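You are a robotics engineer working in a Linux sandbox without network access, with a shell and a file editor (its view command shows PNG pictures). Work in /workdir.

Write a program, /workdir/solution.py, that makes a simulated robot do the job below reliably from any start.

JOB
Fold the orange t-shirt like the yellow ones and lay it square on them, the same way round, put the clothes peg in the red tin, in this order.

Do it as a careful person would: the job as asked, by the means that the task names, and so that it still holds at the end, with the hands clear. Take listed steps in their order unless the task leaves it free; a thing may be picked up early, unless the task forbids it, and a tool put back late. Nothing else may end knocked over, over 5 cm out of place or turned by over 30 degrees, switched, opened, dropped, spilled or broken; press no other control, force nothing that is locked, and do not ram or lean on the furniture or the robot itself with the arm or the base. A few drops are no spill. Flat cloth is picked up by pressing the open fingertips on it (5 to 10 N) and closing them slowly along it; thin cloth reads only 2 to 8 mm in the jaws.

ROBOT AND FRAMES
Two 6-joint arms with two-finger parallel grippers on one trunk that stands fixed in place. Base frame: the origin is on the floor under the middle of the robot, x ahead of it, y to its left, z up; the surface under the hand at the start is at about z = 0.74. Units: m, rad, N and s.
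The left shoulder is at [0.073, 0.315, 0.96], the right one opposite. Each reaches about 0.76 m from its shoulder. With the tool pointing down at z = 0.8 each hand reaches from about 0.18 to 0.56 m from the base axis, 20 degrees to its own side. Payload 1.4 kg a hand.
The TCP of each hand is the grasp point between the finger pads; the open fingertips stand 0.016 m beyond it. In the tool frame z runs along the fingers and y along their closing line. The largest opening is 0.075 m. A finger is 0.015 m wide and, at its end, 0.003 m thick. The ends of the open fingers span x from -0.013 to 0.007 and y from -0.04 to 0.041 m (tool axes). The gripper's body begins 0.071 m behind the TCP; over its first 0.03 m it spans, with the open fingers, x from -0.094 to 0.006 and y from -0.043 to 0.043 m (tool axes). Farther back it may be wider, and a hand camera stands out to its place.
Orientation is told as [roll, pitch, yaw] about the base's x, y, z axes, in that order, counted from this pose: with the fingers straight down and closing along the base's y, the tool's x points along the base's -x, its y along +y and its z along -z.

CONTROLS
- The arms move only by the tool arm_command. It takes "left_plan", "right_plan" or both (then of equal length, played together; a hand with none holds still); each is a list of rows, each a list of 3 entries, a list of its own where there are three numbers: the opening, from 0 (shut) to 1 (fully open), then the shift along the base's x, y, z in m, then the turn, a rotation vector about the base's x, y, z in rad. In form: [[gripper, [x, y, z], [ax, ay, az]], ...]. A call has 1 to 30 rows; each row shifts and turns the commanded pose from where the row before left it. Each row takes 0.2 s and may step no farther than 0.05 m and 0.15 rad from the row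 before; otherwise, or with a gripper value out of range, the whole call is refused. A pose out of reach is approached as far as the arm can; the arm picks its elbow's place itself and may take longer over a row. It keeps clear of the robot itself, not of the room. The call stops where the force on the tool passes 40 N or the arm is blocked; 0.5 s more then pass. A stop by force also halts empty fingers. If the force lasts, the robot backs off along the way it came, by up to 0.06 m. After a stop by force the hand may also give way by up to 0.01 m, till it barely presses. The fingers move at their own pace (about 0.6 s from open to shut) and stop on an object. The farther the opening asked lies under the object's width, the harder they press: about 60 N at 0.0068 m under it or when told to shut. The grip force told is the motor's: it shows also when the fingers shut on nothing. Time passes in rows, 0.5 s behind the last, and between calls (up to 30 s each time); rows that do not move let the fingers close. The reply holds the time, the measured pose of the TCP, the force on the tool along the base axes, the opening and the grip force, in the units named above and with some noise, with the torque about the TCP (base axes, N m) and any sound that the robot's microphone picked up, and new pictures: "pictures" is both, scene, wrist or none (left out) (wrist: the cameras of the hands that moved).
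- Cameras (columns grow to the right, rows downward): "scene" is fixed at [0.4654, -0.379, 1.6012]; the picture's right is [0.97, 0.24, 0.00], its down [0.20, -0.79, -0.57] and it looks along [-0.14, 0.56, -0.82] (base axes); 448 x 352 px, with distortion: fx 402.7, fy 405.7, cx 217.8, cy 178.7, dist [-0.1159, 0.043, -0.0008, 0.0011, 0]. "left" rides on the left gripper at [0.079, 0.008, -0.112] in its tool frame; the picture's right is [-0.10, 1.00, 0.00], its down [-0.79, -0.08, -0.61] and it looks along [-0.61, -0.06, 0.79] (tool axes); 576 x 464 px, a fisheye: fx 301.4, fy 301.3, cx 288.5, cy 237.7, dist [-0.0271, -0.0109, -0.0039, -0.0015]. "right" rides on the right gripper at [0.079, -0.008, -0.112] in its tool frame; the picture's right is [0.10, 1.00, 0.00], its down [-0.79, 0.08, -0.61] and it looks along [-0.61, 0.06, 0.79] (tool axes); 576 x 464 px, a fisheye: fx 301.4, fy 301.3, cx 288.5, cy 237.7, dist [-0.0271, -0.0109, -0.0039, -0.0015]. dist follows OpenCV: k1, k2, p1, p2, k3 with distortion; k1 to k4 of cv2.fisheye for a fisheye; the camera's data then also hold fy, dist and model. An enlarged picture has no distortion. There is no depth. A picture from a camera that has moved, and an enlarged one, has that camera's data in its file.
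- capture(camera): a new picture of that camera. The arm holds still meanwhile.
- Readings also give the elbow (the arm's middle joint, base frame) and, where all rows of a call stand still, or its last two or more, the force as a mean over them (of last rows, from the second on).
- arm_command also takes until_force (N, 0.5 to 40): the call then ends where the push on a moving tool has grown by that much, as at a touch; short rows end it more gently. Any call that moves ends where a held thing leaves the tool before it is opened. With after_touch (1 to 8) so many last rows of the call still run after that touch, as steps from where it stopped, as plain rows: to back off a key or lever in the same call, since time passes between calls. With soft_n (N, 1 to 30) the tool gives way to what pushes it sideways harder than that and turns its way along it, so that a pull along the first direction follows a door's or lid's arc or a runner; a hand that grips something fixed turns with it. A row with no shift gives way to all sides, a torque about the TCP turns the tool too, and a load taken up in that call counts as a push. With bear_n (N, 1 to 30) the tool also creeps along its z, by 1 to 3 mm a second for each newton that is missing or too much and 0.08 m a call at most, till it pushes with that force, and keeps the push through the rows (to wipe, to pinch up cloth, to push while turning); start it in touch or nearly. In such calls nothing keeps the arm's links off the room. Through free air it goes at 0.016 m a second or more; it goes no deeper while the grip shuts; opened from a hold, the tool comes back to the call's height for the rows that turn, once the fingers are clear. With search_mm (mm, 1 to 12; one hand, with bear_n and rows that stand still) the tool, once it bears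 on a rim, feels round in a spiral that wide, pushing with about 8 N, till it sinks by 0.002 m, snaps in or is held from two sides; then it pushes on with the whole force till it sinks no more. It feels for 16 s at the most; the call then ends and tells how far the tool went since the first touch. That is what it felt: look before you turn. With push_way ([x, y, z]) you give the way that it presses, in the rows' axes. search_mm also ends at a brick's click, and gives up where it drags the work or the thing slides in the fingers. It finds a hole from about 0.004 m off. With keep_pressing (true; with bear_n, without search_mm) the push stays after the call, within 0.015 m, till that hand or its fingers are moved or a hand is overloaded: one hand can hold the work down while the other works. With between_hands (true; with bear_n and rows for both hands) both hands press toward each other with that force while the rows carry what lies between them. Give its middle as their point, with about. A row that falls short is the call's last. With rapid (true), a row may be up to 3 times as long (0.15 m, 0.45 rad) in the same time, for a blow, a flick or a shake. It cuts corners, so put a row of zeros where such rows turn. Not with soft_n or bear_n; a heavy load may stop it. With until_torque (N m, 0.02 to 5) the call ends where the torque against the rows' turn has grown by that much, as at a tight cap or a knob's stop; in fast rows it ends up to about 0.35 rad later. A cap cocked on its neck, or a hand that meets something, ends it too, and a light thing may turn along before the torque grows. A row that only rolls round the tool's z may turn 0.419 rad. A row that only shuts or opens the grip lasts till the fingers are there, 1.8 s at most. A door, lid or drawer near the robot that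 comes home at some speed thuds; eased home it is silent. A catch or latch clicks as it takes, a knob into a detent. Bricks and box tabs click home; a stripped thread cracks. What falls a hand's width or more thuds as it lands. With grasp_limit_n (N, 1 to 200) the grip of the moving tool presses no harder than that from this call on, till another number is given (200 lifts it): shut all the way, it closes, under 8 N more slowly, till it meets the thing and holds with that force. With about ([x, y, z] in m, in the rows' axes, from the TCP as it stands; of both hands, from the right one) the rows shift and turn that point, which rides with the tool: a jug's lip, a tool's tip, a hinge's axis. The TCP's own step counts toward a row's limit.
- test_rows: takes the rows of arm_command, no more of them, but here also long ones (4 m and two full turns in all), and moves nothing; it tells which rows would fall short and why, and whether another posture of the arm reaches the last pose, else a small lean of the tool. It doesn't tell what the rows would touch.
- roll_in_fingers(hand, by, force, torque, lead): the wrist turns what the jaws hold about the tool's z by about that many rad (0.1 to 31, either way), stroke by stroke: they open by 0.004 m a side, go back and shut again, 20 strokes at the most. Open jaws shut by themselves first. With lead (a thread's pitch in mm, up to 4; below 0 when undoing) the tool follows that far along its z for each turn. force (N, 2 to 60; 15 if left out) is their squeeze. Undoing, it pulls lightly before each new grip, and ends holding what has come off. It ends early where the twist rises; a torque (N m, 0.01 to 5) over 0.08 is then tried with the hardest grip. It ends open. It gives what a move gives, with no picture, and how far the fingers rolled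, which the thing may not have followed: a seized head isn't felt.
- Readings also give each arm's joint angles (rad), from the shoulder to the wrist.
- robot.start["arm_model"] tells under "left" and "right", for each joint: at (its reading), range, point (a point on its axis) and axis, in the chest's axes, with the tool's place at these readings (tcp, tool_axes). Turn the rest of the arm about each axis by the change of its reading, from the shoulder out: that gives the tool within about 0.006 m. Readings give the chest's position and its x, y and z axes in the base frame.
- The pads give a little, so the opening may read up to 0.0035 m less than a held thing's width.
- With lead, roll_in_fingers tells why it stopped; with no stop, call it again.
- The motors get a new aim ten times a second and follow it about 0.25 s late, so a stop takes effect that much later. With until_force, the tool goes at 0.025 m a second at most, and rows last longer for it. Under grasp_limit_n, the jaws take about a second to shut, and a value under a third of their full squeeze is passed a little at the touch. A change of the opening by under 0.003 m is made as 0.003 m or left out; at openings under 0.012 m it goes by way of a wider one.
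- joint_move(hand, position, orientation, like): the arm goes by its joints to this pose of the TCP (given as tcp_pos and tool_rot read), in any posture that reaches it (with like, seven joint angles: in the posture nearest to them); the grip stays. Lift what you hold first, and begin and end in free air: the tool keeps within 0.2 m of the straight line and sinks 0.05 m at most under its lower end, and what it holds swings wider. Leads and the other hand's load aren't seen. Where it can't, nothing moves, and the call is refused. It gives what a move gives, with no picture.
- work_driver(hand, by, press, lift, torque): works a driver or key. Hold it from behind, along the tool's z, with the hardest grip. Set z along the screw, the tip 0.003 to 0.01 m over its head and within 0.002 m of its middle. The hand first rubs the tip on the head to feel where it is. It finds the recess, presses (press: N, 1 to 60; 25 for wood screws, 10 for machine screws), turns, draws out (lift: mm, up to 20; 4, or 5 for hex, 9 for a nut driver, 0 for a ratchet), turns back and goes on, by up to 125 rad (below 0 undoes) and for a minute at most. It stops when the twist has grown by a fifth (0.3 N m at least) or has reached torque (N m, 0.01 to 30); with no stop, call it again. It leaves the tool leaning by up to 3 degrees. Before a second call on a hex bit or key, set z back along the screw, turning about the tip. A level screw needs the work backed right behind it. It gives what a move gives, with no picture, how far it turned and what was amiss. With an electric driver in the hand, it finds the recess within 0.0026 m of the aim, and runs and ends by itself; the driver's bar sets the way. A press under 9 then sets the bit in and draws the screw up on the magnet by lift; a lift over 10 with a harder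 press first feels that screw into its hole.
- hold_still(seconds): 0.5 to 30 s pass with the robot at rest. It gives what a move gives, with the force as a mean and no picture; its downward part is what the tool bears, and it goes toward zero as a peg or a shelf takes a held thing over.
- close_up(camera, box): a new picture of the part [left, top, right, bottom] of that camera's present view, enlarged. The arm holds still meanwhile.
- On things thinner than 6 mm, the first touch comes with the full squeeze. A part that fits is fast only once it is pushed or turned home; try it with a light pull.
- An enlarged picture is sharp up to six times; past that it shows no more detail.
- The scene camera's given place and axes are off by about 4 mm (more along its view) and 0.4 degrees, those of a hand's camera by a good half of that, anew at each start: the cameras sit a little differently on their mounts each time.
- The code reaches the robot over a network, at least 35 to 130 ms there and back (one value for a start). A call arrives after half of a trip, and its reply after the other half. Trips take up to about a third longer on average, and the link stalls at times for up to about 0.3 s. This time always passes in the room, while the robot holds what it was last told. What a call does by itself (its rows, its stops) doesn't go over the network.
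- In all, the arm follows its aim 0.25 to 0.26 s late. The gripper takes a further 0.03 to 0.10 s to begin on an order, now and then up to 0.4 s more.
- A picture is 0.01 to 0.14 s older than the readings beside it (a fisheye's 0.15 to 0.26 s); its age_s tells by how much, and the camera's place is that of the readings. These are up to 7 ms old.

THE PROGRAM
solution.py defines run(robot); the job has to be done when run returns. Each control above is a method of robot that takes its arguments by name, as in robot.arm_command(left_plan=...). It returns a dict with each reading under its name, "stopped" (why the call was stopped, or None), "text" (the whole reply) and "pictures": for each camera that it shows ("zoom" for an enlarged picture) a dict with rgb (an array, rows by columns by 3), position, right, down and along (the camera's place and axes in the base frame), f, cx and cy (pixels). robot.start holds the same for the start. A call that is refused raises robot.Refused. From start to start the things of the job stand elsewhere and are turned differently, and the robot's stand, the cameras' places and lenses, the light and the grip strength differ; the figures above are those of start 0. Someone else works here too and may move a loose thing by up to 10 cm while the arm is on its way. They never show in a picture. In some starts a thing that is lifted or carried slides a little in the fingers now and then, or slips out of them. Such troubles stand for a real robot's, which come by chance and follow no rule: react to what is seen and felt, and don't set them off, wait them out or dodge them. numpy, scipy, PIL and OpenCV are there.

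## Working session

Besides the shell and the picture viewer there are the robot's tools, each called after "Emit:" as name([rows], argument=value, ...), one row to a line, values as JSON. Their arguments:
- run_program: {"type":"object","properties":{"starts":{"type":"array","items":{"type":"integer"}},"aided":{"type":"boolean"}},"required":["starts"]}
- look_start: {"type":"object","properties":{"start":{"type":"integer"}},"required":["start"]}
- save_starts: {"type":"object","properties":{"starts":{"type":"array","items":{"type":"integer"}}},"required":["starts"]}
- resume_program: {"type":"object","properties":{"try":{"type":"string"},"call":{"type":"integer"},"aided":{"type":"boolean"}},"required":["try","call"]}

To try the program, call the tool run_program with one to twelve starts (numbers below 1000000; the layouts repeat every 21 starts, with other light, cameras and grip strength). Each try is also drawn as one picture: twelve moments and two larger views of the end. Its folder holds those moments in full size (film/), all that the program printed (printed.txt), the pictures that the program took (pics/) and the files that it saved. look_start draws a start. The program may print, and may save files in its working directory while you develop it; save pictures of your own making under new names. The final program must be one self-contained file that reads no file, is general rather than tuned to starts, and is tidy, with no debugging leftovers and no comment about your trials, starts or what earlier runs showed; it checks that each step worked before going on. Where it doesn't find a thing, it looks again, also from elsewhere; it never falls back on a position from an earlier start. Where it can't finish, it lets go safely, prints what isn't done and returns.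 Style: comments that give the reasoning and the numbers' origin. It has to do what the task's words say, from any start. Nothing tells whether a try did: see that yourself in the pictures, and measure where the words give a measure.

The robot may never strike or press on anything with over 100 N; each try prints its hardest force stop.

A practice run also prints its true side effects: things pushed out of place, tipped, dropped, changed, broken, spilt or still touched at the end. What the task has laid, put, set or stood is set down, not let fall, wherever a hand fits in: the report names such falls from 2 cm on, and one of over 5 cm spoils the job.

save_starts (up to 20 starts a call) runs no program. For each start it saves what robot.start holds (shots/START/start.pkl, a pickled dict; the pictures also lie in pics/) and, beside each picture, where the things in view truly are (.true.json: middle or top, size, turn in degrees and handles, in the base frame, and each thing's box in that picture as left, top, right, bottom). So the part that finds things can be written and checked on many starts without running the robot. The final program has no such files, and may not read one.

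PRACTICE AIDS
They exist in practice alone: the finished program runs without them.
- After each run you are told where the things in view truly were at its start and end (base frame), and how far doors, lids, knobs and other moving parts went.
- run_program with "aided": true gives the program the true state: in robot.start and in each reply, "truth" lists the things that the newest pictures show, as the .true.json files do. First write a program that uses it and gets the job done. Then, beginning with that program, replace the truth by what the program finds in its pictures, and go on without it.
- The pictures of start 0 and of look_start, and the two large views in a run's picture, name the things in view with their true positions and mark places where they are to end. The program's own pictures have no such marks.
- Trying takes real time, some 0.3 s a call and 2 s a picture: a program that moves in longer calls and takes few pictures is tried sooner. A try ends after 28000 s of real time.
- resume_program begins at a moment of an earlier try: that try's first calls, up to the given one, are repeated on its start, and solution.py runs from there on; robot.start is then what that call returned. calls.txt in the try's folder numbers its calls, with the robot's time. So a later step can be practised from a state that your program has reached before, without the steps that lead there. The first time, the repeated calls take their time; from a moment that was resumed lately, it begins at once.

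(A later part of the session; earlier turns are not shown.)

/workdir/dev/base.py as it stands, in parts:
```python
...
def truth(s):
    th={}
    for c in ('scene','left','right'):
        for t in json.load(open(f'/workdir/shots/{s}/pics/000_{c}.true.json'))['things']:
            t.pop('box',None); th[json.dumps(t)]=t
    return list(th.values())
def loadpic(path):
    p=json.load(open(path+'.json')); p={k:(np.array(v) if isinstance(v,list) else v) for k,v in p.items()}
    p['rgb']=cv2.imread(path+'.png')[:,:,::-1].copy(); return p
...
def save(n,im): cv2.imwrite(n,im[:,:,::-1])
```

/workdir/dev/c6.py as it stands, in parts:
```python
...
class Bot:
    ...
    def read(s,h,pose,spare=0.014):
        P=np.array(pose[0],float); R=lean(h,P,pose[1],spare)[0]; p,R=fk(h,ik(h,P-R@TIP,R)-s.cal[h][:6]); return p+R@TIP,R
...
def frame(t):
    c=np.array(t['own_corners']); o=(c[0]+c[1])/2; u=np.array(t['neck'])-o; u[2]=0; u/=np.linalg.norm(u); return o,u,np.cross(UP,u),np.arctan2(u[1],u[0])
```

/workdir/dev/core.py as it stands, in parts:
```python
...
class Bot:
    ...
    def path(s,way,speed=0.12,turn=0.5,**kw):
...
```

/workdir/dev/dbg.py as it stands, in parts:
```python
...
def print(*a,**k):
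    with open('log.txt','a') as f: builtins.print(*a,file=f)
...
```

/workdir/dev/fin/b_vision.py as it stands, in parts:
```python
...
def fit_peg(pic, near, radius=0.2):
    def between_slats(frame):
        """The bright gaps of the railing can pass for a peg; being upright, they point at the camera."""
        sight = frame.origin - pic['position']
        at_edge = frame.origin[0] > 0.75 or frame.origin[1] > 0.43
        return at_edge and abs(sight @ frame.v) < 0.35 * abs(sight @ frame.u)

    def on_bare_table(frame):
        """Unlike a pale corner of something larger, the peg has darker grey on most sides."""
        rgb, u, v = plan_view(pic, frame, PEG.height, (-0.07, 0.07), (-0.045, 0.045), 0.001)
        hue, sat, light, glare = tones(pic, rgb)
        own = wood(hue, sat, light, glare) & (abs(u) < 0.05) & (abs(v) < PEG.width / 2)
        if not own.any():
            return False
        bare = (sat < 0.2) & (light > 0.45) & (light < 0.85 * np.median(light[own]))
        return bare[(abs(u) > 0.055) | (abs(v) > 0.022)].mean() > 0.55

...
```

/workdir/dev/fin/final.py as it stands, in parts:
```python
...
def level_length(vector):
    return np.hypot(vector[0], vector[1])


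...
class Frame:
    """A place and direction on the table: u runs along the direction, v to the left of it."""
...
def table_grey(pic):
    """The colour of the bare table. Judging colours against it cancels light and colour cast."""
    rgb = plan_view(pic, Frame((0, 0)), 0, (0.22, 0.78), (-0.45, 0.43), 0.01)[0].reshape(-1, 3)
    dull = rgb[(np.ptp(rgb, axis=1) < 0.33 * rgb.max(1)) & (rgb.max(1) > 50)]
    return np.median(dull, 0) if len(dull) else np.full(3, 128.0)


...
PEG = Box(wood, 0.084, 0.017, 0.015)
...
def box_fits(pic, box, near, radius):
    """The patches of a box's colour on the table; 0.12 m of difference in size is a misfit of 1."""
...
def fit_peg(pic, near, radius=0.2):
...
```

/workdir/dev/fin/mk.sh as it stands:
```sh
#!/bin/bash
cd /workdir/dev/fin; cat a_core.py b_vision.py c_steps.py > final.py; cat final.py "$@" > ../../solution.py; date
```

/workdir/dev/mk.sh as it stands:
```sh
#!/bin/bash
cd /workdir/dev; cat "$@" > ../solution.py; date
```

Emit:
run_program(starts=[544,545,546,547,548,549,550,551,552,553,554,555])

```text
start 544: the program ran to its end; ended at 218 s after 110 calls; force stops 0; side effects: none; picture: runs/044_start544/film.png
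truly, at the start (base frame, m): orange t-shirt middle [0.517, -0.125, 0.742], its own corners (two of the hem, then the upper outer ends) [[0.237, -0.068, 0.742], [0.373, -0.372, 0.742], [0.724, -0.309, 0.743], [0.518, 0.151, 0.742]], the middle of its top edge [0.702, -0.043, 0.742], 100% lying open; clothes peg middle [0.558, 0.218, 0.747], turned 61.0 degrees; peg tin top [0.669, 0.301, 0.744], turned -98.0 degrees; folded yellow t-shirt middle [0.336, 0.322, 0.771], turned -94.0 degrees; folded yellow t-shirt middle [0.345, 0.309, 0.75], turned -97.0 degrees; red tin middle [0.669, 0.301, 0.76], turned -98.0 degrees
truly, at the end (base frame, m): orange t-shirt middle [0.325, 0.317, 0.794], its own corners (two of the hem, then the upper outer ends) [[0.418, 0.35, 0.792], [0.411, 0.29, 0.792], [0.385, 0.35, 0.791], [0.368, 0.26, 0.797]], the middle of its top edge [0.442, 0.308, 0.783], 28% lying open; clothes peg middle [0.69, 0.302, 0.751], turned 82.0 degrees; peg tin top [0.669, 0.301, 0.744], turned -98.0 degrees; porch post middle [0.29, -0.525, 0.764], turned -90.0 degrees; gable with a hole middle [0.295, -0.585, 0.777], turned 0.0 degrees; porch post middle [0.37, -0.525, 0.764], turned -90.0 degrees; long plain log middle [0.295, -0.645, 0.75], turned 0.0 degrees; long green log middle [0.295, -0.695, 0.75], turned 0.0 degrees; chimney middle [0.47, -0.525, 0.759], turned -90.0 degrees; long plain log middle [0.295, -0.745, 0.75], turned 0.0 degrees; plain gable middle [0.475, -0.585, 0.777], turned 0.0 degrees; long green log middle [0.475, -0.645, 0.75], turned 0.0 degrees; long plain log middle [0.295, -0.795, 0.75], turned 0.0 degrees; long plain log middle [0.475, -0.695, 0.75], turned 0.0 degrees; folded yellow t-shirt middle [0.336, 0.322, 0.771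], turned -94.0 degrees; folded yellow t-shirt middle [0.345, 0.309, 0.75], turned -97.0 degrees
The shirt is on the pile and the peg is in the tin.

start 545: the program ran to its end; ended at 203 s after 111 calls; force stops 0; side effects: none; picture: runs/044_start545/film.png
truly, at the start (base frame, m): orange t-shirt middle [0.44, -0.065, 0.742], its own corners (two of the hem, then the upper outer ends) [[0.18, 0.052, 0.742], [0.246, -0.274, 0.742], [0.603, -0.289, 0.743], [0.502, 0.205, 0.743]], the middle of its top edge [0.639, -0.024, 0.742], 100% lying open; clothes peg middle [0.495, 0.338, 0.747], turned -110.0 degrees; peg tin top [0.62, 0.365, 0.744], turned -119.0 degrees; folded yellow t-shirt middle [0.29, 0.401, 0.771], turned -78.0 degrees; folded yellow t-shirt middle [0.304, 0.402, 0.75], turned -81.0 degrees; porch post middle [0.24, -0.475, 0.764], turned -90.0 degrees; porch post middle [0.32, -0.475, 0.764], turned -90.0 degrees
truly, at the end (base frame, m): orange t-shirt middle [0.293, 0.403, 0.795], its own corners (two of the hem, then the upper outer ends) [[0.379, 0.469, 0.791], [0.405, 0.398, 0.788], [0.342, 0.404, 0.794], [0.343, 0.352, 0.802]], the middle of its top edge [0.403, 0.417, 0.787], 28% lying open; clothes peg middle [0.63, 0.364, 0.751], turned -95.0 degrees; peg tin top [0.62, 0.365, 0.744], turned -119.0 degrees; gable with a hole middle [0.245, -0.535, 0.777], turned 0.0 degrees; porch post middle [0.24, -0.475, 0.764], turned -90.0 degrees; porch post middle [0.32, -0.475, 0.764], turned -90.0 degrees; long plain log middle [0.245, -0.595, 0.75], turned 0.0 degrees; long green log middle [0.245, -0.645, 0.75], turned 0.0 degrees; plain gable middle [0.425, -0.535, 0.777], turned 0.0 degrees; chimney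 middle [0.42, -0.475, 0.759], turned -90.0 degrees; long plain log middle [0.245, -0.695, 0.75], turned 0.0 degrees; long green log middle [0.425, -0.595, 0.75], turned 0.0 degrees; long plain log middle [0.425, -0.645, 0.75], turned 0.0 degrees; long plain log middle [0.245, -0.745, 0.75], turned 0.0 degrees; folded yellow t-shirt middle [0.29, 0.401, 0.771], turned -78.0 degrees; long plain log middle [0.425, -0.695, 0.75], turned 0.0 degrees
The shirt is on the pile and the peg is in the tin.

start 546: the program ran to its end; ended at 210 s after 109 calls; force stops 0; side effects: none; picture: runs/044_start546/film.png
truly, at the start (base frame, m): orange t-shirt middle [0.459, -0.08, 0.742], its own corners (two of the hem, then the upper outer ends) [[0.212, 0.061, 0.742], [0.246, -0.27, 0.742], [0.599, -0.319, 0.743], [0.547, 0.182, 0.743]], the middle of its top edge [0.661, -0.06, 0.742], 100% lying open; clothes peg middle [0.518, 0.334, 0.747], turned -96.0 degrees; peg tin top [0.615, 0.255, 0.744], turned -107.0 degrees; folded yellow t-shirt middle [0.304, 0.364, 0.771], turned -80.0 degrees; folded yellow t-shirt middle [0.318, 0.364, 0.75], turned -83.0 degrees; porch post middle [0.32, -0.475, 0.764], turned -90.0 degrees; porch post middle [0.24, -0.475, 0.764], turned -90.0 degrees; chimney middle [0.42, -0.475, 0.759], turned -90.0 degrees
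truly, at the end (base frame, m): orange t-shirt middle [0.301, 0.361, 0.795], its own corners (two of the hem, then the upper outer ends) [[0.391, 0.431, 0.784], [0.392, 0.362, 0.786], [0.342, 0.378, 0.793], [0.356, 0.311, 0.807]], the middle of its top edge [0.415, 0.381, 0.783], 27% lying open; clothes peg middle [0.626, 0.247, 0.751], turned -106.0 degrees; peg tin top [0.615, 0.255, 0.744], turned -107.0 degrees; gable with a hole middle [0.245, -0.535, 0.777], turned 0.0 degrees; porch post middle [0.24, -0.475, 0.764], turned -90.0 degrees; porch post middle [0.32, -0.475, 0.764], turned -90.0 degrees; long plain log middle [0.245, -0.595, 0.75], turned 0.0 degrees; long green log middle [0.245, -0.645, 0.75], turned 0.0 degrees; long plain log middle [0.245, -0.695, 0.75], turned 0.0 degrees; plain gable middle [0.425, -0.535, 0.777], turned 0.0 degrees; chimney middle [0.42, -0.475, 0.759], turned -90.0 degrees; long green log middle [0.425, -0.595, 0.75], turned 0.0 degrees; long plain log middle [0.245, -0.745, 0.75], turned 0.0 degrees; long plain log middle [0.425, -0.645, 0.75], turned 0.0 degrees; long plain log middle [0.425, -0.695, 0.75], turned 0.0 degrees; folded yellow t-shirt middle [0.304, 0.364, 0.771], turned -80.0 degrees
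The shirt is on the pile and the peg is in the tin.

start 547: the program ran to its end; ended at 221 s after 108 calls; force stops 0; side effects: none; picture: runs/044_start547/film.png
truly, at the start (base frame, m): orange t-shirt middle [0.497, -0.113, 0.742], its own corners (two of the hem, then the upper outer ends) [[0.288, 0.081, 0.742], [0.247, -0.249, 0.742], [0.579, -0.377, 0.743], [0.642, 0.123, 0.743]], the middle of its top edge [0.698, -0.138, 0.742], 100% lying open; clothes peg middle [0.537, 0.368, 0.747], turned -89.0 degrees; peg tin top [0.653, 0.319, 0.744], turned -67.0 degrees; folded yellow t-shirt middle [0.341, 0.342, 0.771], turned -106.0 degrees; folded yellow t-shirt middle [0.348, 0.332, 0.75], turned -109.0 degrees
truly, at the end (base frame, m): orange t-shirt middle [0.337, 0.344, 0.796], its own corners (two of the hem, then the upper outer ends) [[0.424, 0.342, 0.793], [0.411, 0.327, 0.792], [0.386, 0.358, 0.796], [0.381, 0.283, 0.801]], the middle of its top edge [0.451, 0.321, 0.782], 26% lying open; clothes peg middle [0.663, 0.316, 0.751], turned -83.0 degrees; peg tin top [0.653, 0.319, 0.744], turned -67.0 degrees; porch post middle [0.29, -0.525, 0.764], turned -90.0 degrees; gable with a hole middle [0.295, -0.585, 0.777], turned 0.0 degrees; porch post middle [0.37, -0.525, 0.764], turned -90.0 degrees; long plain log middle [0.295, -0.645, 0.75], turned 0.0 degrees; long green log middle [0.295, -0.695, 0.75], turned 0.0 degrees; chimney middle [0.47, -0.525, 0.759], turned -90.0 degrees; long plain log middle [0.295, -0.745, 0.75], turned 0.0 degrees; plain gable middle [0.475, -0.585, 0.777], turned 0.0 degrees; long green log middle [0.475, -0.645, 0.75], turned 0.0 degrees; long plain log middle [0.295, -0.795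, 0.75], turned 0.0 degrees; folded yellow t-shirt middle [0.341, 0.342, 0.771], turned -106.0 degrees; long plain log middle [0.475, -0.695, 0.75], turned 0.0 degrees; folded yellow t-shirt middle [0.348, 0.332, 0.75], turned -109.0 degrees
The shirt is on the pile and the peg is in the tin.

start 548: the program ran to its end; ended at 261 s after 158 calls; force stops 0; side effects: none; picture: runs/044_start548/film.png
truly, at the start (base frame, m): orange t-shirt middle [0.44, -0.093, 0.742], its own corners (two of the hem, then the upper outer ends) [[0.171, 0.002, 0.742], [0.264, -0.318, 0.742], [0.621, -0.303, 0.743], [0.479, 0.181, 0.743]], the middle of its top edge [0.635, -0.036, 0.742], 100% lying open; clothes peg middle [0.53, 0.397, 0.747], turned 87.0 degrees; peg tin top [0.693, 0.199, 0.744], turned -83.0 degrees; folded yellow t-shirt middle [0.284, 0.352, 0.771], turned -89.0 degrees; folded yellow t-shirt middle [0.295, 0.344, 0.75], turned -92.0 degrees
truly, at the end (base frame, m): orange t-shirt middle [0.275, 0.351, 0.795], its own corners (two of the hem, then the upper outer ends) [[0.389, 0.391, 0.793], [0.381, 0.341, 0.794], [0.31, 0.399, 0.804], [0.298, 0.287, 0.795]], the middle of its top edge [0.382, 0.342, 0.797], 26% lying open; clothes peg middle [0.46, 0.426, 0.747], turned 87.0 degrees; peg tin top [0.693, 0.199, 0.744], turned -83.0 degrees; porch post middle [0.24, -0.525, 0.764], turned -90.0 degrees; gable with a hole middle [0.245, -0.585, 0.777], turned 0.0 degrees; porch post middle [0.32, -0.525, 0.764], turned -90.0 degrees; long plain log middle [0.245, -0.645, 0.75], turned 0.0 degrees; long green log middle [0.245, -0.695, 0.75], turned 0.0 degrees; chimney middle [0.42, -0.525, 0.759], turned -90.0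 degrees; plain gable middle [0.425, -0.585, 0.777], turned 0.0 degrees; long plain log middle [0.245, -0.745, 0.75], turned 0.0 degrees; long green log middle [0.425, -0.645, 0.75], turned 0.0 degrees; folded yellow t-shirt middle [0.284, 0.352, 0.771], turned -89.0 degrees; long plain log middle [0.425, -0.695, 0.75], turned 0.0 degrees; long plain log middle [0.245, -0.795, 0.75], turned 0.0 degrees; folded yellow t-shirt middle [0.295, 0.344, 0.75], turned -92.0 degrees
Stopped: the peg has not got into the tin.
Not done: put the clothes peg in the red tin.

start 549: the program ran to its end; ended at 216 s after 109 calls; force stops 0; side effects: none; picture: runs/044_start549/film.png
truly, at the start (base frame, m): orange t-shirt middle [0.41, -0.187, 0.742], its own corners (two of the hem, then the upper outer ends) [[0.176, -0.024, 0.742], [0.181, -0.357, 0.742], [0.529, -0.437, 0.742], [0.521, 0.067, 0.743]], the middle of its top edge [0.613, -0.184, 0.742], 100% lying open; clothes peg middle [0.474, 0.278, 0.747], turned -90.0 degrees; peg tin top [0.592, 0.255, 0.744], turned -65.0 degrees; folded yellow t-shirt middle [0.292, 0.279, 0.771], turned -79.0 degrees; folded yellow t-shirt middle [0.305, 0.279, 0.75], turned -82.0 degrees
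truly, at the end (base frame, m): orange t-shirt middle [0.288, 0.278, 0.795], its own corners (two of the hem, then the upper outer ends) [[0.378, 0.331, 0.787], [0.366, 0.281, 0.792], [0.337, 0.305, 0.786], [0.348, 0.24, 0.808]], the middle of its top edge [0.401, 0.298, 0.783], 27% lying open; clothes peg middle [0.601, 0.259, 0.751], turned -77.0 degrees; peg tin top [0.592, 0.255, 0.744], turned -65.0 degrees; porch post middle [0.24, -0.575, 0.764], turned -90.0 degrees; porch post middle [0.32, -0.575, 0.764], turned -90.0 degrees; gable with a hole middle [0.245, -0.635, 0.777], turned 0.0 degrees; long plain log middle [0.245, -0.695, 0.75], turned 0.0 degrees; chimney middle [0.42, -0.575, 0.759], turned -90.0 degrees; plain gable middle [0.425, -0.635, 0.777], turned 0.0 degrees; long green log middle [0.245, -0.745, 0.75], turned 0.0 degrees; long green log middle [0.425, -0.695, 0.75], turned 0.0 degrees; long plain log middle [0.245, -0.795, 0.75], turned 0.0 degrees; long plain log middle [0.425, -0.745, 0.75], turned 0.0 degrees; long plain log middle [0.245, -0.845, 0.75], turned 0.0 degrees; folded yellow t-shirt middle [0.292, 0.279, 0.771], turned -79.0 degrees; long plain log middle [0.425, -0.795, 0.75], turned 0.0 degrees
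The shirt is on the pile and the peg is in the tin.

start 550: the program ran to its end; ended at 217 s after 111 calls; force stops 0; side effects: none; picture: runs/044_start550/film.png
truly, at the start (base frame, m): orange t-shirt middle [0.492, -0.098, 0.742], its own corners (two of the hem, then the upper outer ends) [[0.234, 0.025, 0.742], [0.294, -0.303, 0.742], [0.65, -0.326, 0.743], [0.56, 0.171, 0.743]], the middle of its top edge [0.692, -0.062, 0.742], 100% lying open; clothes peg middle [0.515, 0.396, 0.747], turned -73.0 degrees; peg tin top [0.668, 0.339, 0.744], turned -112.0 degrees; folded yellow t-shirt middle [0.336, 0.309, 0.771], turned -88.0 degrees; folded yellow t-shirt middle [0.347, 0.302, 0.75], turned -90.0 degrees
truly, at the end (base frame, m): orange t-shirt middle [0.332, 0.31, 0.795], its own corners (two of the hem, then the upper outer ends) [[0.408, 0.324, 0.794], [0.413, 0.309, 0.789], [0.382, 0.327, 0.792], [0.385, 0.258, 0.801]], the middle of its top edge [0.45, 0.314, 0.782], 27% lying open; clothes peg middle [0.675, 0.328, 0.751], turned -124.0 degrees; peg tin top [0.669, 0.339, 0.744], turned -112.0 degrees; gable with a hole middle [0.295, -0.535, 0.777], turned 0.0 degrees; porch post middle [0.29, -0.475, 0.764], turned -90.0 degrees; long plain log middle [0.295, -0.595, 0.75], turned 0.0 degrees; long green log middle [0.295, -0.645, 0.75], turned 0.0 degrees; porch post middle [0.37, -0.475, 0.764], turned -90.0 degrees; long plain log middle [0.295, -0.695, 0.75], turned 0.0 degrees; long plain log middle [0.295, -0.745, 0.75], turned 0.0 degrees; plain gable middle [0.475, -0.535, 0.777], turned 0.0 degrees; chimney middle [0.47, -0.475, 0.759], turned -90.0 degrees; long green log middle [0.475, -0.595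, 0.75], turned 0.0 degrees; folded yellow t-shirt middle [0.336, 0.309, 0.771], turned -88.0 degrees; long plain log middle [0.475, -0.695, 0.75], turned 0.0 degrees; folded yellow t-shirt middle [0.347, 0.302, 0.75], turned -90.0 degrees
The shirt is on the pile and the peg is in the tin.

start 551: the program ran to its end; ended at 209 s after 111 calls; force stops 0; side effects: none; picture: runs/044_start551/film.png
truly, at the start (base frame, m): orange t-shirt middle [0.446, -0.208, 0.742], its own corners (two of the hem, then the upper outer ends) [[0.185, -0.092, 0.742], [0.253, -0.418, 0.742], [0.61, -0.431, 0.743], [0.507, 0.063, 0.743]], the middle of its top edge [0.645, -0.166, 0.742], 100% lying open; clothes peg middle [0.502, 0.163, 0.747], turned -103.0 degrees; peg tin top [0.635, 0.218, 0.744], turned -68.0 degrees; folded yellow t-shirt middle [0.286, 0.307, 0.771], turned -95.0 degrees; folded yellow t-shirt middle [0.295, 0.294, 0.75], turned -98.0 degrees; red tin middle [0.635, 0.218, 0.76], turned -68.0 degrees
truly, at the end (base frame, m): orange t-shirt middle [0.29, 0.306, 0.795], its own corners (two of the hem, then the upper outer ends) [[0.397, 0.37, 0.79], [0.403, 0.252, 0.786], [0.331, 0.294, 0.787], [0.353, 0.273, 0.802]], the middle of its top edge [0.395, 0.288, 0.788], 27% lying open; clothes peg middle [0.637, 0.222, 0.751], turned -82.0 degrees; peg tin top [0.635, 0.218, 0.744], turned -68.0 degrees; porch post middle [0.24, -0.575, 0.764], turned -90.0 degrees; porch post middle [0.32, -0.575, 0.764], turned -90.0 degrees; gable with a hole middle [0.245, -0.635, 0.777], turned 0.0 degrees; long plain log middle [0.245, -0.695, 0.75], turned 0.0 degrees; chimney middle [0.42, -0.575, 0.759], turned -90.0 degrees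; plain gable middle [0.425, -0.635, 0.777], turned 0.0 degrees; long green log middle [0.245, -0.745, 0.75], turned 0.0 degrees; long green log middle [0.425, -0.695, 0.75], turned 0.0 degrees; long plain log middle [0.245, -0.795, 0.75], turned 0.0 degrees; long plain log middle [0.425, -0.745, 0.75], turned 0.0 degrees; folded yellow t-shirt middle [0.286, 0.307, 0.771], turned -95.0 degrees; folded yellow t-shirt middle [0.295, 0.294, 0.75], turned -98.0 degrees; long plain log middle [0.245, -0.845, 0.75], turned 0.0 degrees
The shirt is on the pile and the peg is in the tin.

start 552: the program ran to its end; ended at 213 s after 109 calls; force stops 0; side effects: none; picture: runs/044_start552/film.png
truly, at the start (base frame, m): orange t-shirt middle [0.45, -0.177, 0.742], its own corners (two of the hem, then the upper outer ends) [[0.209, -0.025, 0.742], [0.229, -0.357, 0.742], [0.58, -0.421, 0.743], [0.549, 0.082, 0.743]], the middle of its top edge [0.653, -0.164, 0.742], 100% lying open; clothes peg middle [0.486, 0.206, 0.747], turned -89.0 degrees; peg tin top [0.637, 0.212, 0.744], turned -99.0 degrees; folded yellow t-shirt middle [0.305, 0.282, 0.771], turned -82.0 degrees; folded yellow t-shirt middle [0.319, 0.281, 0.75], turned -84.0 degrees
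truly, at the end (base frame, m): orange t-shirt middle [0.301, 0.283, 0.796], its own corners (two of the hem, then the upper outer ends) [[0.374, 0.323, 0.792], [0.375, 0.279, 0.786], [0.346, 0.306, 0.789], [0.371, 0.245, 0.809]], the middle of its top edge [0.417, 0.307, 0.782], 27% lying open; clothes peg middle [0.654, 0.208, 0.751], turned -99.0 degrees; peg tin top [0.637, 0.212, 0.744], turned -99.0 degrees; porch post middle [0.24, -0.575, 0.764], turned -90.0 degrees; porch post middle [0.32, -0.575, 0.764], turned -90.0 degrees; gable with a hole middle [0.245, -0.635, 0.777], turned 0.0 degrees; long plain log middle [0.245, -0.695, 0.75], turned 0.0 degrees; chimney middle [0.42, -0.575, 0.759], turned -90.0 degrees; plain gable middle [0.425, -0.635, 0.777], turned 0.0 degrees; long green log middle [0.245, -0.745, 0.75], turned 0.0 degrees; long green log middle [0.425, -0.695, 0.75], turned 0.0 degrees; long plain log middle [0.245, -0.795, 0.75], turned 0.0 degrees; long plain log middle [0.425, -0.745, 0.75], turned 0.0 degrees; long plain log middle [0.245, -0.845, 0.75], turned 0.0 degrees; folded yellow t-shirt middle [0.305, 0.282, 0.771], turned -82.0 degrees; long plain log middle [0.425, -0.795, 0.75], turned 0.0 degrees
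The shirt is on the pile and the peg is in the tin.

start 553: the program ran to its end; ended at 218 s after 110 calls; force stops 0; side effects: none; picture: runs/044_start553/film.png
truly, at the start (base frame, m): orange t-shirt middle [0.46, -0.157, 0.742], its own corners (two of the hem, then the upper outer ends) [[0.235, 0.017, 0.742], [0.223, -0.315, 0.742], [0.566, -0.413, 0.743], [0.583, 0.091, 0.742]], the middle of its top edge [0.663, -0.164, 0.742], 100% lying open; clothes peg middle [0.524, 0.334, 0.747], turned -87.0 degrees; peg tin top [0.736, 0.279, 0.744], turned -86.0 degrees; folded yellow t-shirt middle [0.356, 0.293, 0.771], turned -84.0 degrees; folded yellow t-shirt middle [0.369, 0.291, 0.75], turned -86.0 degrees
truly, at the end (base frame, m): orange t-shirt middle [0.359, 0.295, 0.798], its own corners (two of the hem, then the upper outer ends) [[0.428, 0.311, 0.804], [0.438, 0.299, 0.794], [0.41, 0.307, 0.792], [0.415, 0.241, 0.814]], the middle of its top edge [0.471, 0.296, 0.779], 26% lying open; clothes peg middle [0.751, 0.272, 0.751], turned -89.0 degrees; peg tin top [0.736, 0.279, 0.744], turned -86.0 degrees; porch post middle [0.29, -0.525, 0.764], turned -90.0 degrees; gable with a hole middle [0.295, -0.585, 0.777], turned 0.0 degrees; porch post middle [0.37, -0.525, 0.764], turned -90.0 degrees; long plain log middle [0.295, -0.645, 0.75], turned 0.0 degrees; long green log middle [0.295, -0.695, 0.75], turned 0.0 degrees; long plain log middle [0.295, -0.745, 0.75], turned 0.0 degrees; chimney middle [0.47, -0.525, 0.759], turned -90.0 degrees; plain gable middle [0.475, -0.585, 0.777], turned 0.0 degrees; long plain log middle [0.295, -0.795, 0.75], turned 0.0 degrees; long plain log middle [0.475, -0.695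, 0.75], turned 0.0 degrees; long plain log middle [0.475, -0.745, 0.75], turned 0.0 degrees; folded yellow t-shirt middle [0.356, 0.293, 0.771], turned -84.0 degrees; folded yellow t-shirt middle [0.369, 0.291, 0.75], turned -86.0 degrees
The shirt is on the pile and the peg is in the tin.

start 554: the program ran to its end; ended at 223 s after 121 calls; force stops 0; side effects: none; picture: runs/044_start554/film.png
truly, at the start (base frame, m): orange t-shirt middle [0.458, -0.14, 0.742], its own corners (two of the hem, then the upper outer ends) [[0.218, 0.014, 0.742], [0.236, -0.318, 0.742], [0.586, -0.386, 0.743], [0.559, 0.118, 0.743]], the middle of its top edge [0.661, -0.129, 0.742], 100% lying open; clothes peg middle [0.554, 0.269, 0.747], turned -76.0 degrees; peg tin top [0.667, 0.286, 0.744], turned -72.0 degrees; folded yellow t-shirt middle [0.347, 0.293, 0.771], turned -92.0 degrees; folded yellow t-shirt middle [0.357, 0.283, 0.75], turned -94.0 degrees
truly, at the end (base frame, m): orange t-shirt middle [0.338, 0.291, 0.795], its own corners (two of the hem, then the upper outer ends) [[0.435, 0.32, 0.796], [0.433, 0.276, 0.795], [0.389, 0.338, 0.794], [0.391, 0.246, 0.799]], the middle of its top edge [0.446, 0.274, 0.788], 27% lying open; clothes peg middle [0.688, 0.29, 0.751], turned -71.0 degrees; peg tin top [0.667, 0.286, 0.744], turned -72.0 degrees; porch post middle [0.29, -0.525, 0.764], turned -90.0 degrees; gable with a hole middle [0.295, -0.585, 0.777], turned 0.0 degrees; porch post middle [0.37, -0.525, 0.764], turned -90.0 degrees; long plain log middle [0.295, -0.645, 0.75], turned 0.0 degrees; long green log middle [0.295, -0.695, 0.75], turned 0.0 degrees; long plain log middle [0.295, -0.745, 0.75], turned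 0.0 degrees; chimney middle [0.47, -0.525, 0.759], turned -90.0 degrees; plain gable middle [0.475, -0.585, 0.777], turned 0.0 degrees; long plain log middle [0.295, -0.795, 0.75], turned 0.0 degrees; long plain log middle [0.475, -0.695, 0.75], turned 0.0 degrees; long plain log middle [0.475, -0.745, 0.75], turned 0.0 degrees; folded yellow t-shirt middle [0.347, 0.293, 0.771], turned -92.0 degrees; folded yellow t-shirt middle [0.357, 0.283, 0.75], turned -94.0 degrees
The shirt is on the pile and the peg is in the tin.

start 555: the program ran to its end; ended at 215 s after 109 calls; force stops 0; side effects: none; picture: runs/044_start555/film.png
truly, at the start (base frame, m): orange t-shirt middle [0.428, -0.172, 0.742], its own corners (two of the hem, then the upper outer ends) [[0.189, -0.017, 0.742], [0.205, -0.349, 0.742], [0.554, -0.418, 0.743], [0.53, 0.086, 0.743]], the middle of its top edge [0.631, -0.162, 0.742], 100% lying open; clothes peg middle [0.514, 0.224, 0.747], turned -95.0 degrees; peg tin top [0.643, 0.215, 0.744], turned -57.0 degrees; folded yellow t-shirt middle [0.304, 0.319, 0.771], turned -83.0 degrees; folded yellow t-shirt middle [0.317, 0.317, 0.75], turned -86.0 degrees
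truly, at the end (base frame, m): orange t-shirt middle [0.299, 0.324, 0.795], its own corners (two of the hem, then the upper outer ends) [[0.367, 0.355, 0.802], [0.388, 0.317, 0.787], [0.348, 0.359, 0.797], [0.346, 0.278, 0.801]], the middle of its top edge [0.41, 0.338, 0.783], 27% lying open; clothes peg middle [0.653, 0.21, 0.751], turned -80.0 degrees; peg tin top [0.643, 0.215, 0.744], turned -57.0 degrees; porch post middle [0.24, -0.525, 0.764], turned -90.0 degrees; gable with a hole middle [0.245, -0.585, 0.777], turned 0.0 degrees; porch post middle [0.32, -0.525, 0.764], turned -90.0 degrees; long plain log middle [0.245, -0.645, 0.75], turned 0.0 degrees; long green log middle [0.245, -0.695, 0.75], turned 0.0 degrees; chimney middle [0.42, -0.525, 0.759], turned -90.0 degrees; plain gable middle [0.425, -0.585, 0.777], turned 0.0 degrees; long plain log middle [0.245, -0.745, 0.75], turned 0.0 degrees; long green log middle [0.425, -0.645, 0.75], turned 0.0 degrees; long plain log middle [0.245, -0.795, 0.75], turned 0.0 degrees; long plain log middle [0.425, -0.695, 0.75], turned 0.0 degrees; folded yellow t-shirt middle [0.304, 0.319, 0.771], turned -83.0 degrees; long plain log middle [0.425, -0.745, 0.75], turned 0.0 degrees
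The shirt is on the pile and the peg is in the tin.
```

```bash
cd /workdir; ls runs/044_start548/pics | grep png | tr '\n' ' '; sed -n 70,160p runs/044_start548/calls.txt | tr '\n' ';'; cd dev/fin; cp final.py final_run44.py; cp c_steps.py c_steps_run44.py; cp b_vision.py b_vision_run44.py; cat ../base.py | head -60
```

```text
000_left.png 000_right.png 000_scene.png 002_zoom.png 006_right.png 010_right.png 013_right.png 017_right.png 020_right.png 026_left.png 029_left.png 033_left.png 036_left.png 040_left.png 044_left.png 054_right.png 068_zoom.png 072_left.png 076_right.png 085_zoom.png 103_left.png 104_zoom.png 108_left.png 109_zoom.png 112_left.png 116_left.png 118_zoom.png 121_left.png 122_zoom.png 125_left.png 129_left.png 131_zoom.png 134_left.png 135_zoom.png 139_left.png 142_left.png 144_zoom.png 147_left.png 148_zoom.png 152_left.png 155_left.png 157_zoom.png 161_left.png 162_zoom.png 165_left.png 168_left.png 170_zoom.png 174_left.png 175_zoom.png 178_left.png 181_left.png 183_zoom.png 187_left.png 70 141.6 s arm_command;71 143.9 s arm_command;72 149.8 s arm_command;73 152.2 s arm_command;74 154.0 s arm_command;75 155.4 s arm_command;76 157.1 s arm_command;77 158.9 s arm_command;78 160.3 s arm_command;79 163.8 s arm_command;80 165.1 s hold_still;81 165.2 s capture;82 165.3 s close_up;83 168.1 s arm_command;84 169.5 s hold_still;85 169.6 s capture;86 169.8 s close_up;87 173.5 s arm_command;88 174.8 s hold_still;89 174.9 s capture;90 178.3 s arm_command;91 179.6 s hold_still;92 179.7 s capture;93 181.2 s arm_command;94 181.3 s close_up;95 183.2 s arm_command;96 184.5 s hold_still;97 184.7 s capture;98 184.8 s close_up;99 187.4 s arm_command;100 188.7 s hold_still;101 188.8 s capture;102 192.2 s arm_command;103 193.5 s hold_still;104 193.6 s capture;105 195.2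 s arm_command;106 195.4 s close_up;107 197.5 s arm_command;108 198.8 s hold_still;109 198.9 s capture;110 199.1 s close_up;111 201.5 s arm_command;112 202.8 s hold_still;113 202.9 s capture;114 206.4 s arm_command;115 207.7 s hold_still;116 207.8 s capture;117 209.3 s arm_command;118 209.4 s close_up;119 211.5 s arm_command;120 212.9 s hold_still;121 213.0 s capture;122 213.2 s close_up;123 215.5 s arm_command;124 216.8 s hold_still;125 216.9 s capture;126 220.5 s arm_command;127 221.8 s hold_still;128 221.9 s capture;129 223.4 s arm_command;130 223.5 s close_up;131 225.6 s arm_command;132 227.0 s hold_still;133 227.1 s capture;134 227.2 s close_up;135 229.6 s arm_command;136 230.9 s hold_still;137 231.0 s capture;138 234.7 s arm_command;139 236.0 s hold_still;140 236.2 s capture;141 237.6 s arm_command;142 237.7 s close_up;143 240.0 s arm_command;144 241.3 s hold_still;145 241.4 s capture;146 241.6 s close_up;147 243.9 s arm_command;148 245.2 s hold_still;149 245.3 s capture;150 248.7 s arm_command;151 250.0 s hold_still;152 250.1 s capture;153 251.6 s arm_command;154 251.7 s close_up;155 253.8 s arm_command;156 255.1 s hold_still;157 255.2 s capture;158 260.5 s arm_command;import numpy as np, cv2, pickle, json
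from scipy.spatial.transform import Rotation as Rot
DOWN=np.diag([-1.,1.,-1.])
def load(s): return pickle.load(open(f'/workdir/shots/{s}/start.pkl','rb'))
def truth(s):
    th={}
    for c in ('scene','left','right'):
        for t in json.load(open(f'/workdir/shots/{s}/pics/000_{c}.true.json'))['things']:
            t.pop('box',None); th[json.dumps(t)]=t
    return list(th.values())
def loadpic(path):
    p=json.load(open(path+'.json')); p={k:(np.array(v) if isinstance(v,list) else v) for k,v in p.items()}
    p['rgb']=cv2.imread(path+'.png')[:,:,::-1].copy(); return p
def project(p,X):
    d=np.asarray(X,float)-p['position']
    x,y,z=d@p['right'],d@p['down'],d@p['along']
    fy=p.get('fy',p['f'])
    if p.get('model')=='fisheye':
        r=np.hypot(x,y); t=np.arctan2(r,z); k=p['dist']
        td=t*(1+k[0]*t**2+k[1]*t**4+k[2]*t**6+k[3]*t**8); s=td/np.maximum(r,1e-9)
        u,v=x*s,y*s; ok=t<1.15
    else:
        ok=z>0.01; z=np.where(ok,z,1); u,v=x/z,y/z
        if 'dist' in p and p.get('model')=='radial':
            k1,k2,p1,p2,k3=p['dist']; r2=u*u+v*v; ok=ok&(r2<1.2); g=1+k1*r2+k2*r2**2+k3*r2**3
            u,v=u*g+2*p1*u*v+p2*(r2+2*u*u), v*g+p1*(r2+2*v*v)+2*p2*u*v
    return np.stack([np.where(ok,p['f']*u+p['cx'],-1e4),np.where(ok,fy*v+p['cy'],-1e4)],-1)
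def ortho(p,z=0.742,x0=0.0,x1=0.95,y0=-0.7,y1=0.7,res=0.002):
    xs=np.arange(x1,x0,-res); ys=np.arange(y1,y0,-res)
    X,Y=np.meshgrid(xs,ys,indexing='ij')
    uv=project(p,np.stack([X,Y,np.full_like(X,z)],-1)).astype(np.float32)
    return cv2.remap(p['rgb'],uv[...,0],uv[...,1],cv2.INTER_LINEAR)
def grid(im,x0=0.0,x1=0.95,y0=-0.7,y1=0.7,res=0.002,step=0.1):
    im=im.copy(); o=im.copy()
    for x in np.arange(np.ceil(x0/step)*step,x1,step):
        r=int(round((x1-x)/res)); cv2.line(o,(0,r),(im.shape[1],r),(0,255,255),1); cv2.putText(im,f'{x:.2f}',(2,r-2),0,0.35,(255,255,0),1)
    for y in np.arange(np.ceil(y0/step)*step,y1,step):
        c=int(round((y1-y)/res)); cv2.line(o,(c,0),(c,im.shape[0]),(0,255,255),1); cv2.putText(im,f'{y:.2f}',(c+2,10),0,0.35,(255,255,0),1)
    return cv2.addWeighted(im,0.75,o,0.25,0)
def save(n,im): cv2.imwrite(n,im[:,:,::-1])
```

View /workdir/runs/044_start548/film.png

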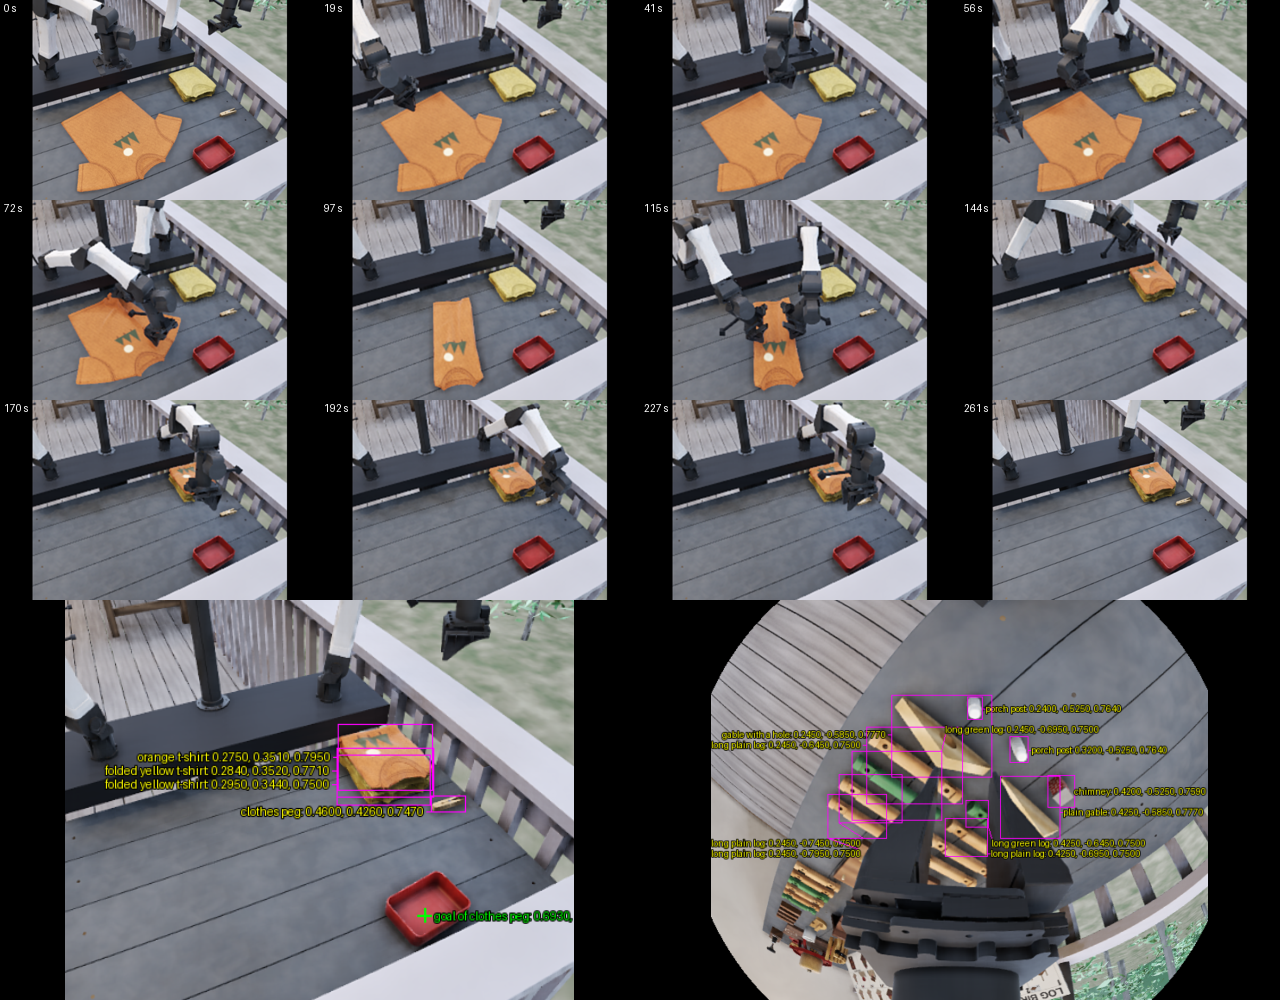

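```bash
cd /workdir/dev/fin; cat > y1.py <<'E'
import sys,glob; sys.path.insert(0,'..')
from base import loadpic,save
from final import *
d='/workdir/runs/044_start548/pics/'
ims=[]
for n in (112,116,125,129,139,142):
    p=loadpic(d+f'{n}_left'); p['grey']=table_grey(p)
    near=Frame((0.46,0.426),np.radians(87))
    f=fit_peg(p,near,0.12)
    print(n,p['position'].round(3),p['grey'],f.misfit,f.frame and (f.frame.origin.round(3),np.degrees(f.frame.angle).round()), [(g.frame.origin.round(3),round(g.misfit,2),np.degrees(g.frame.angle).round()) for g in box_fits(p,PEG,near,0.12)])
    ims.append(p['rgb'])
save('../o.png',np.vstack([np.hstack(ims[:3]),np.hstack(ims[3:])]))
E
python3 y1.py
```

```text
112 [0.362 0.383 1.028] [106. 110. 119.] 0.06111421977163036 (array([0.561, 0.399, 0.74 ]), np.float64(-95.0)) [(array([0.561, 0.399, 0.74 ]), np.float64(0.06), np.float64(-95.0))]
116 [0.509 0.253 0.856] [66.  71.5 83. ] inf None [(array([0.464, 0.438, 0.74 ]), np.float64(0.18), np.float64(87.0))]
125 [0.367 0.434 1.049] [111. 115. 125.] 0.0696462025819519 (array([0.478, 0.431, 0.74 ]), np.float64(-96.0)) [(array([0.478, 0.431, 0.74 ]), np.float64(0.07), np.float64(-96.0))]
129 [0.465 0.286 0.859] [63. 69. 79.] 0.1020128650752823 (array([0.462, 0.43 , 0.74 ]), np.float64(-94.0)) [(array([0.471, 0.47 , 0.74 ]), np.float64(0.54), np.float64(-93.0)), (array([0.462, 0.43 , 0.74 ]), np.float64(0.1), np.float64(-94.0))]
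139 [0.368 0.44  1.046] [ 99. 104. 113.] 0.0674106495564297 (array([0.478, 0.432, 0.74 ]), np.float64(-94.0)) [(array([0.478, 0.432, 0.74 ]), np.float64(0.07), np.float64(-94.0))]
142 [0.466 0.284 0.859] [70. 76. 88.] inf None [(array([0.464, 0.442, 0.74 ]), np.float64(0.06), np.float64(-95.0))]
```

View /workdir/dev/o.png

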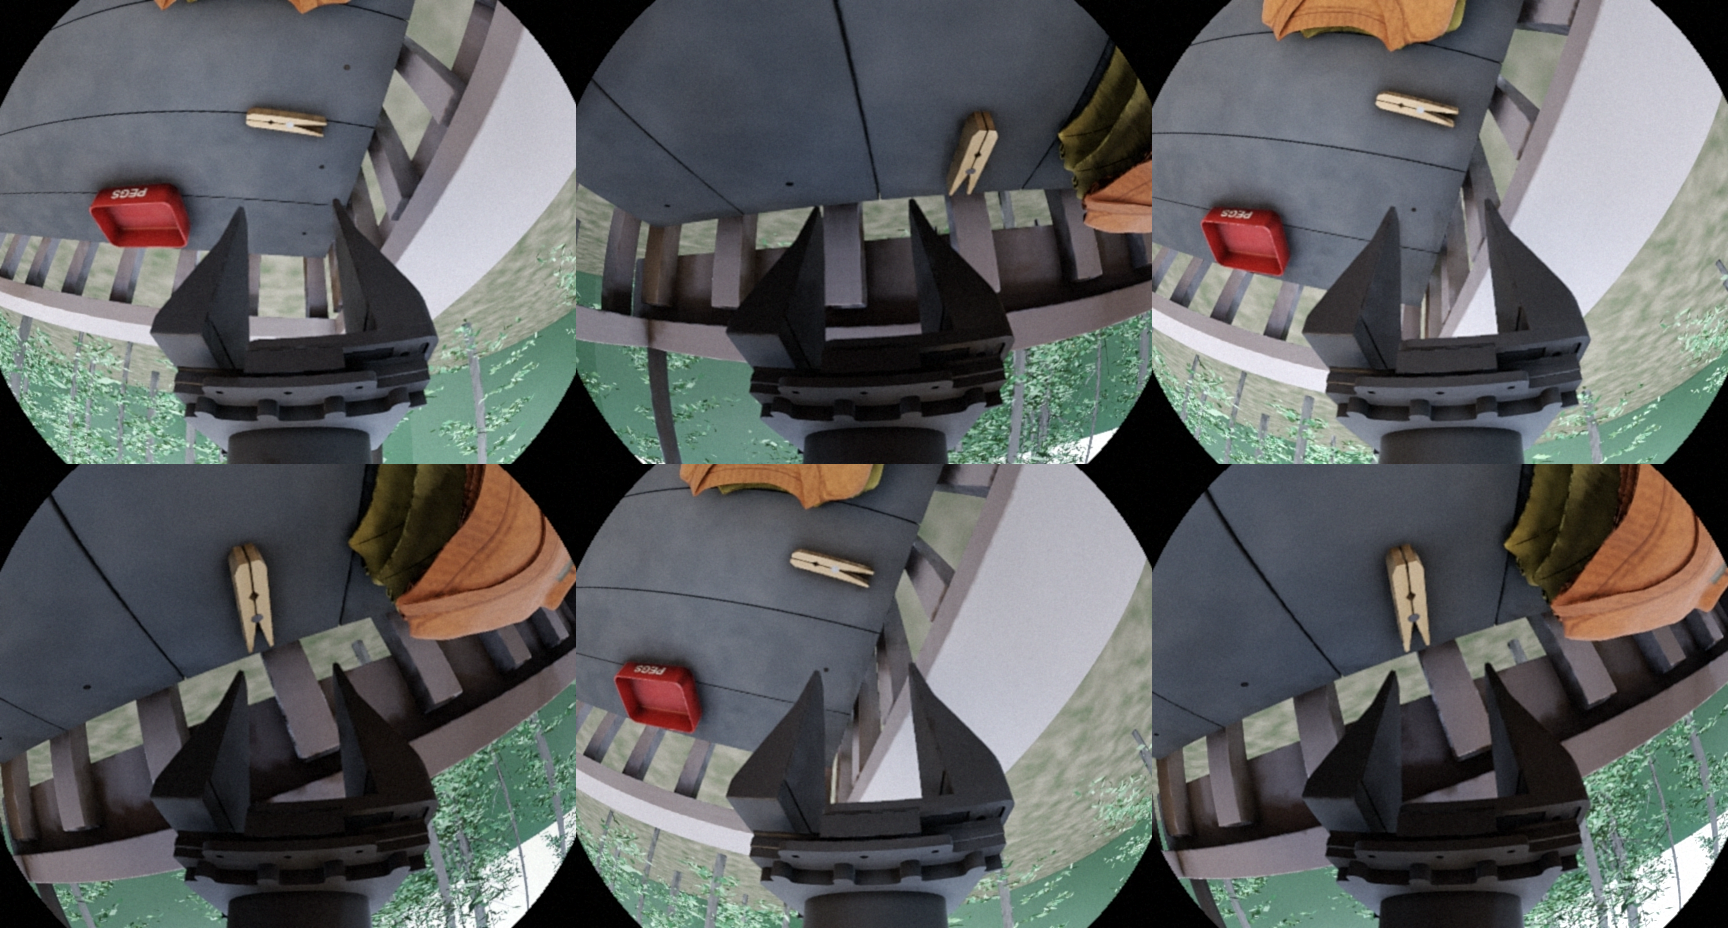

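```bash
cd /workdir/dev/fin; python3 - <<'E'
s=open('b_vision.py').read()
old=s[s.index('    def between_slats(frame):'):s.index('    def on_bare_table(frame):')]
new='''    def between_slats(frame):
        """The bright gaps of the railing can pass for a peg. Being upright, they point at the camera,
        and they are not where a view from elsewhere has shown the peg."""
        sight = frame.origin - pic['position']
        at_edge = frame.origin[0] > 0.75 or frame.origin[1] > 0.43
        unexpected = level_length(frame.origin - near.origin) > 0.04
        return at_edge and unexpected and abs(sight @ frame.v) < 0.35 * abs(sight @ frame.u)

'''
open('b_vision.py','w').write(s.replace(old,new))
E
./mk.sh; python3 y1.py; ls ../../shots | tr '\n' ' '; python3 - <<'E'
import sys; sys.path.insert(0,'..')
from base import truth
for t in truth(2): print({k:v for k,v in t.items() if k in('name','middle','top','turn','size','turn_deg')} if 0 else str(t)[:200])
E
```

```text
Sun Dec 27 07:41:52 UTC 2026
112 [0.362 0.383 1.028] [106. 110. 119.] 0.06111421977163036 (array([0.561, 0.399, 0.74 ]), np.float64(-95.0)) [(array([0.561, 0.399, 0.74 ]), np.float64(0.06), np.float64(-95.0))]
116 [0.509 0.253 0.856] [66.  71.5 83. ] 0.17658012882586885 (array([0.464, 0.438, 0.74 ]), np.float64(87.0)) [(array([0.464, 0.438, 0.74 ]), np.float64(0.18), np.float64(87.0))]
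125 [0.367 0.434 1.049] [111. 115. 125.] 0.0696462025819519 (array([0.478, 0.431, 0.74 ]), np.float64(-96.0)) [(array([0.478, 0.431, 0.74 ]), np.float64(0.07), np.float64(-96.0))]
129 [0.465 0.286 0.859] [63. 69. 79.] 0.1020128650752823 (array([0.462, 0.43 , 0.74 ]), np.float64(-94.0)) [(array([0.471, 0.47 , 0.74 ]), np.float64(0.54), np.float64(-93.0)), (array([0.462, 0.43 , 0.74 ]), np.float64(0.1), np.float64(-94.0))]
139 [0.368 0.44  1.046] [ 99. 104. 113.] 0.0674106495564297 (array([0.478, 0.432, 0.74 ]), np.float64(-94.0)) [(array([0.478, 0.432, 0.74 ]), np.float64(0.07), np.float64(-94.0))]
142 [0.466 0.284 0.859] [70. 76. 88.] 0.05831373713155323 (array([0.464, 0.442, 0.74 ]), np.float64(-95.0)) [(array([0.464, 0.442, 0.74 ]), np.float64(0.06), np.float64(-95.0))]
0 1 10 11 12 13 14 15 16 17 18 19 2 20 21 22 3 4 42 5 6 7 8 9 {'name': 'orange t-shirt', 'centre': [0.44, -0.093, 0.742], 'corners': [[0.479, 0.181, 0.743], [0.171, 0.002, 0.742], [0.264, -0.318, 0.742], [0.621, -0.303, 0.743]], 'top_z': 0.748, 'own_corners': [[
{'name': 'clothes peg', 'centre': [0.53, 0.397, 0.747], 'size': [0.084, 0.017, 0.015], 'yaw': 87.0, 'tilt': 0, 'foot_top_z': [0.74, 0.755]}
{'name': 'peg tin', 'top': [0.693, 0.199, 0.744], 'size': [0.134, 0.094], 'yaw': -83.0}
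{'name': 'folded yellow t-shirt', 'centre': [0.284, 0.352, 0.771], 'size': [0.189, 0.229, 0.021], 'yaw': -89.0, 'tilt': 0, 'foot_top_z': [0.761, 0.782]}
{'name': 'folded yellow t-shirt', 'centre': [0.295, 0.344, 0.75], 'size': [0.189, 0.229, 0.021], 'yaw': -92.0, 'tilt': 0, 'foot_top_z': [0.738, 0.762]}
```

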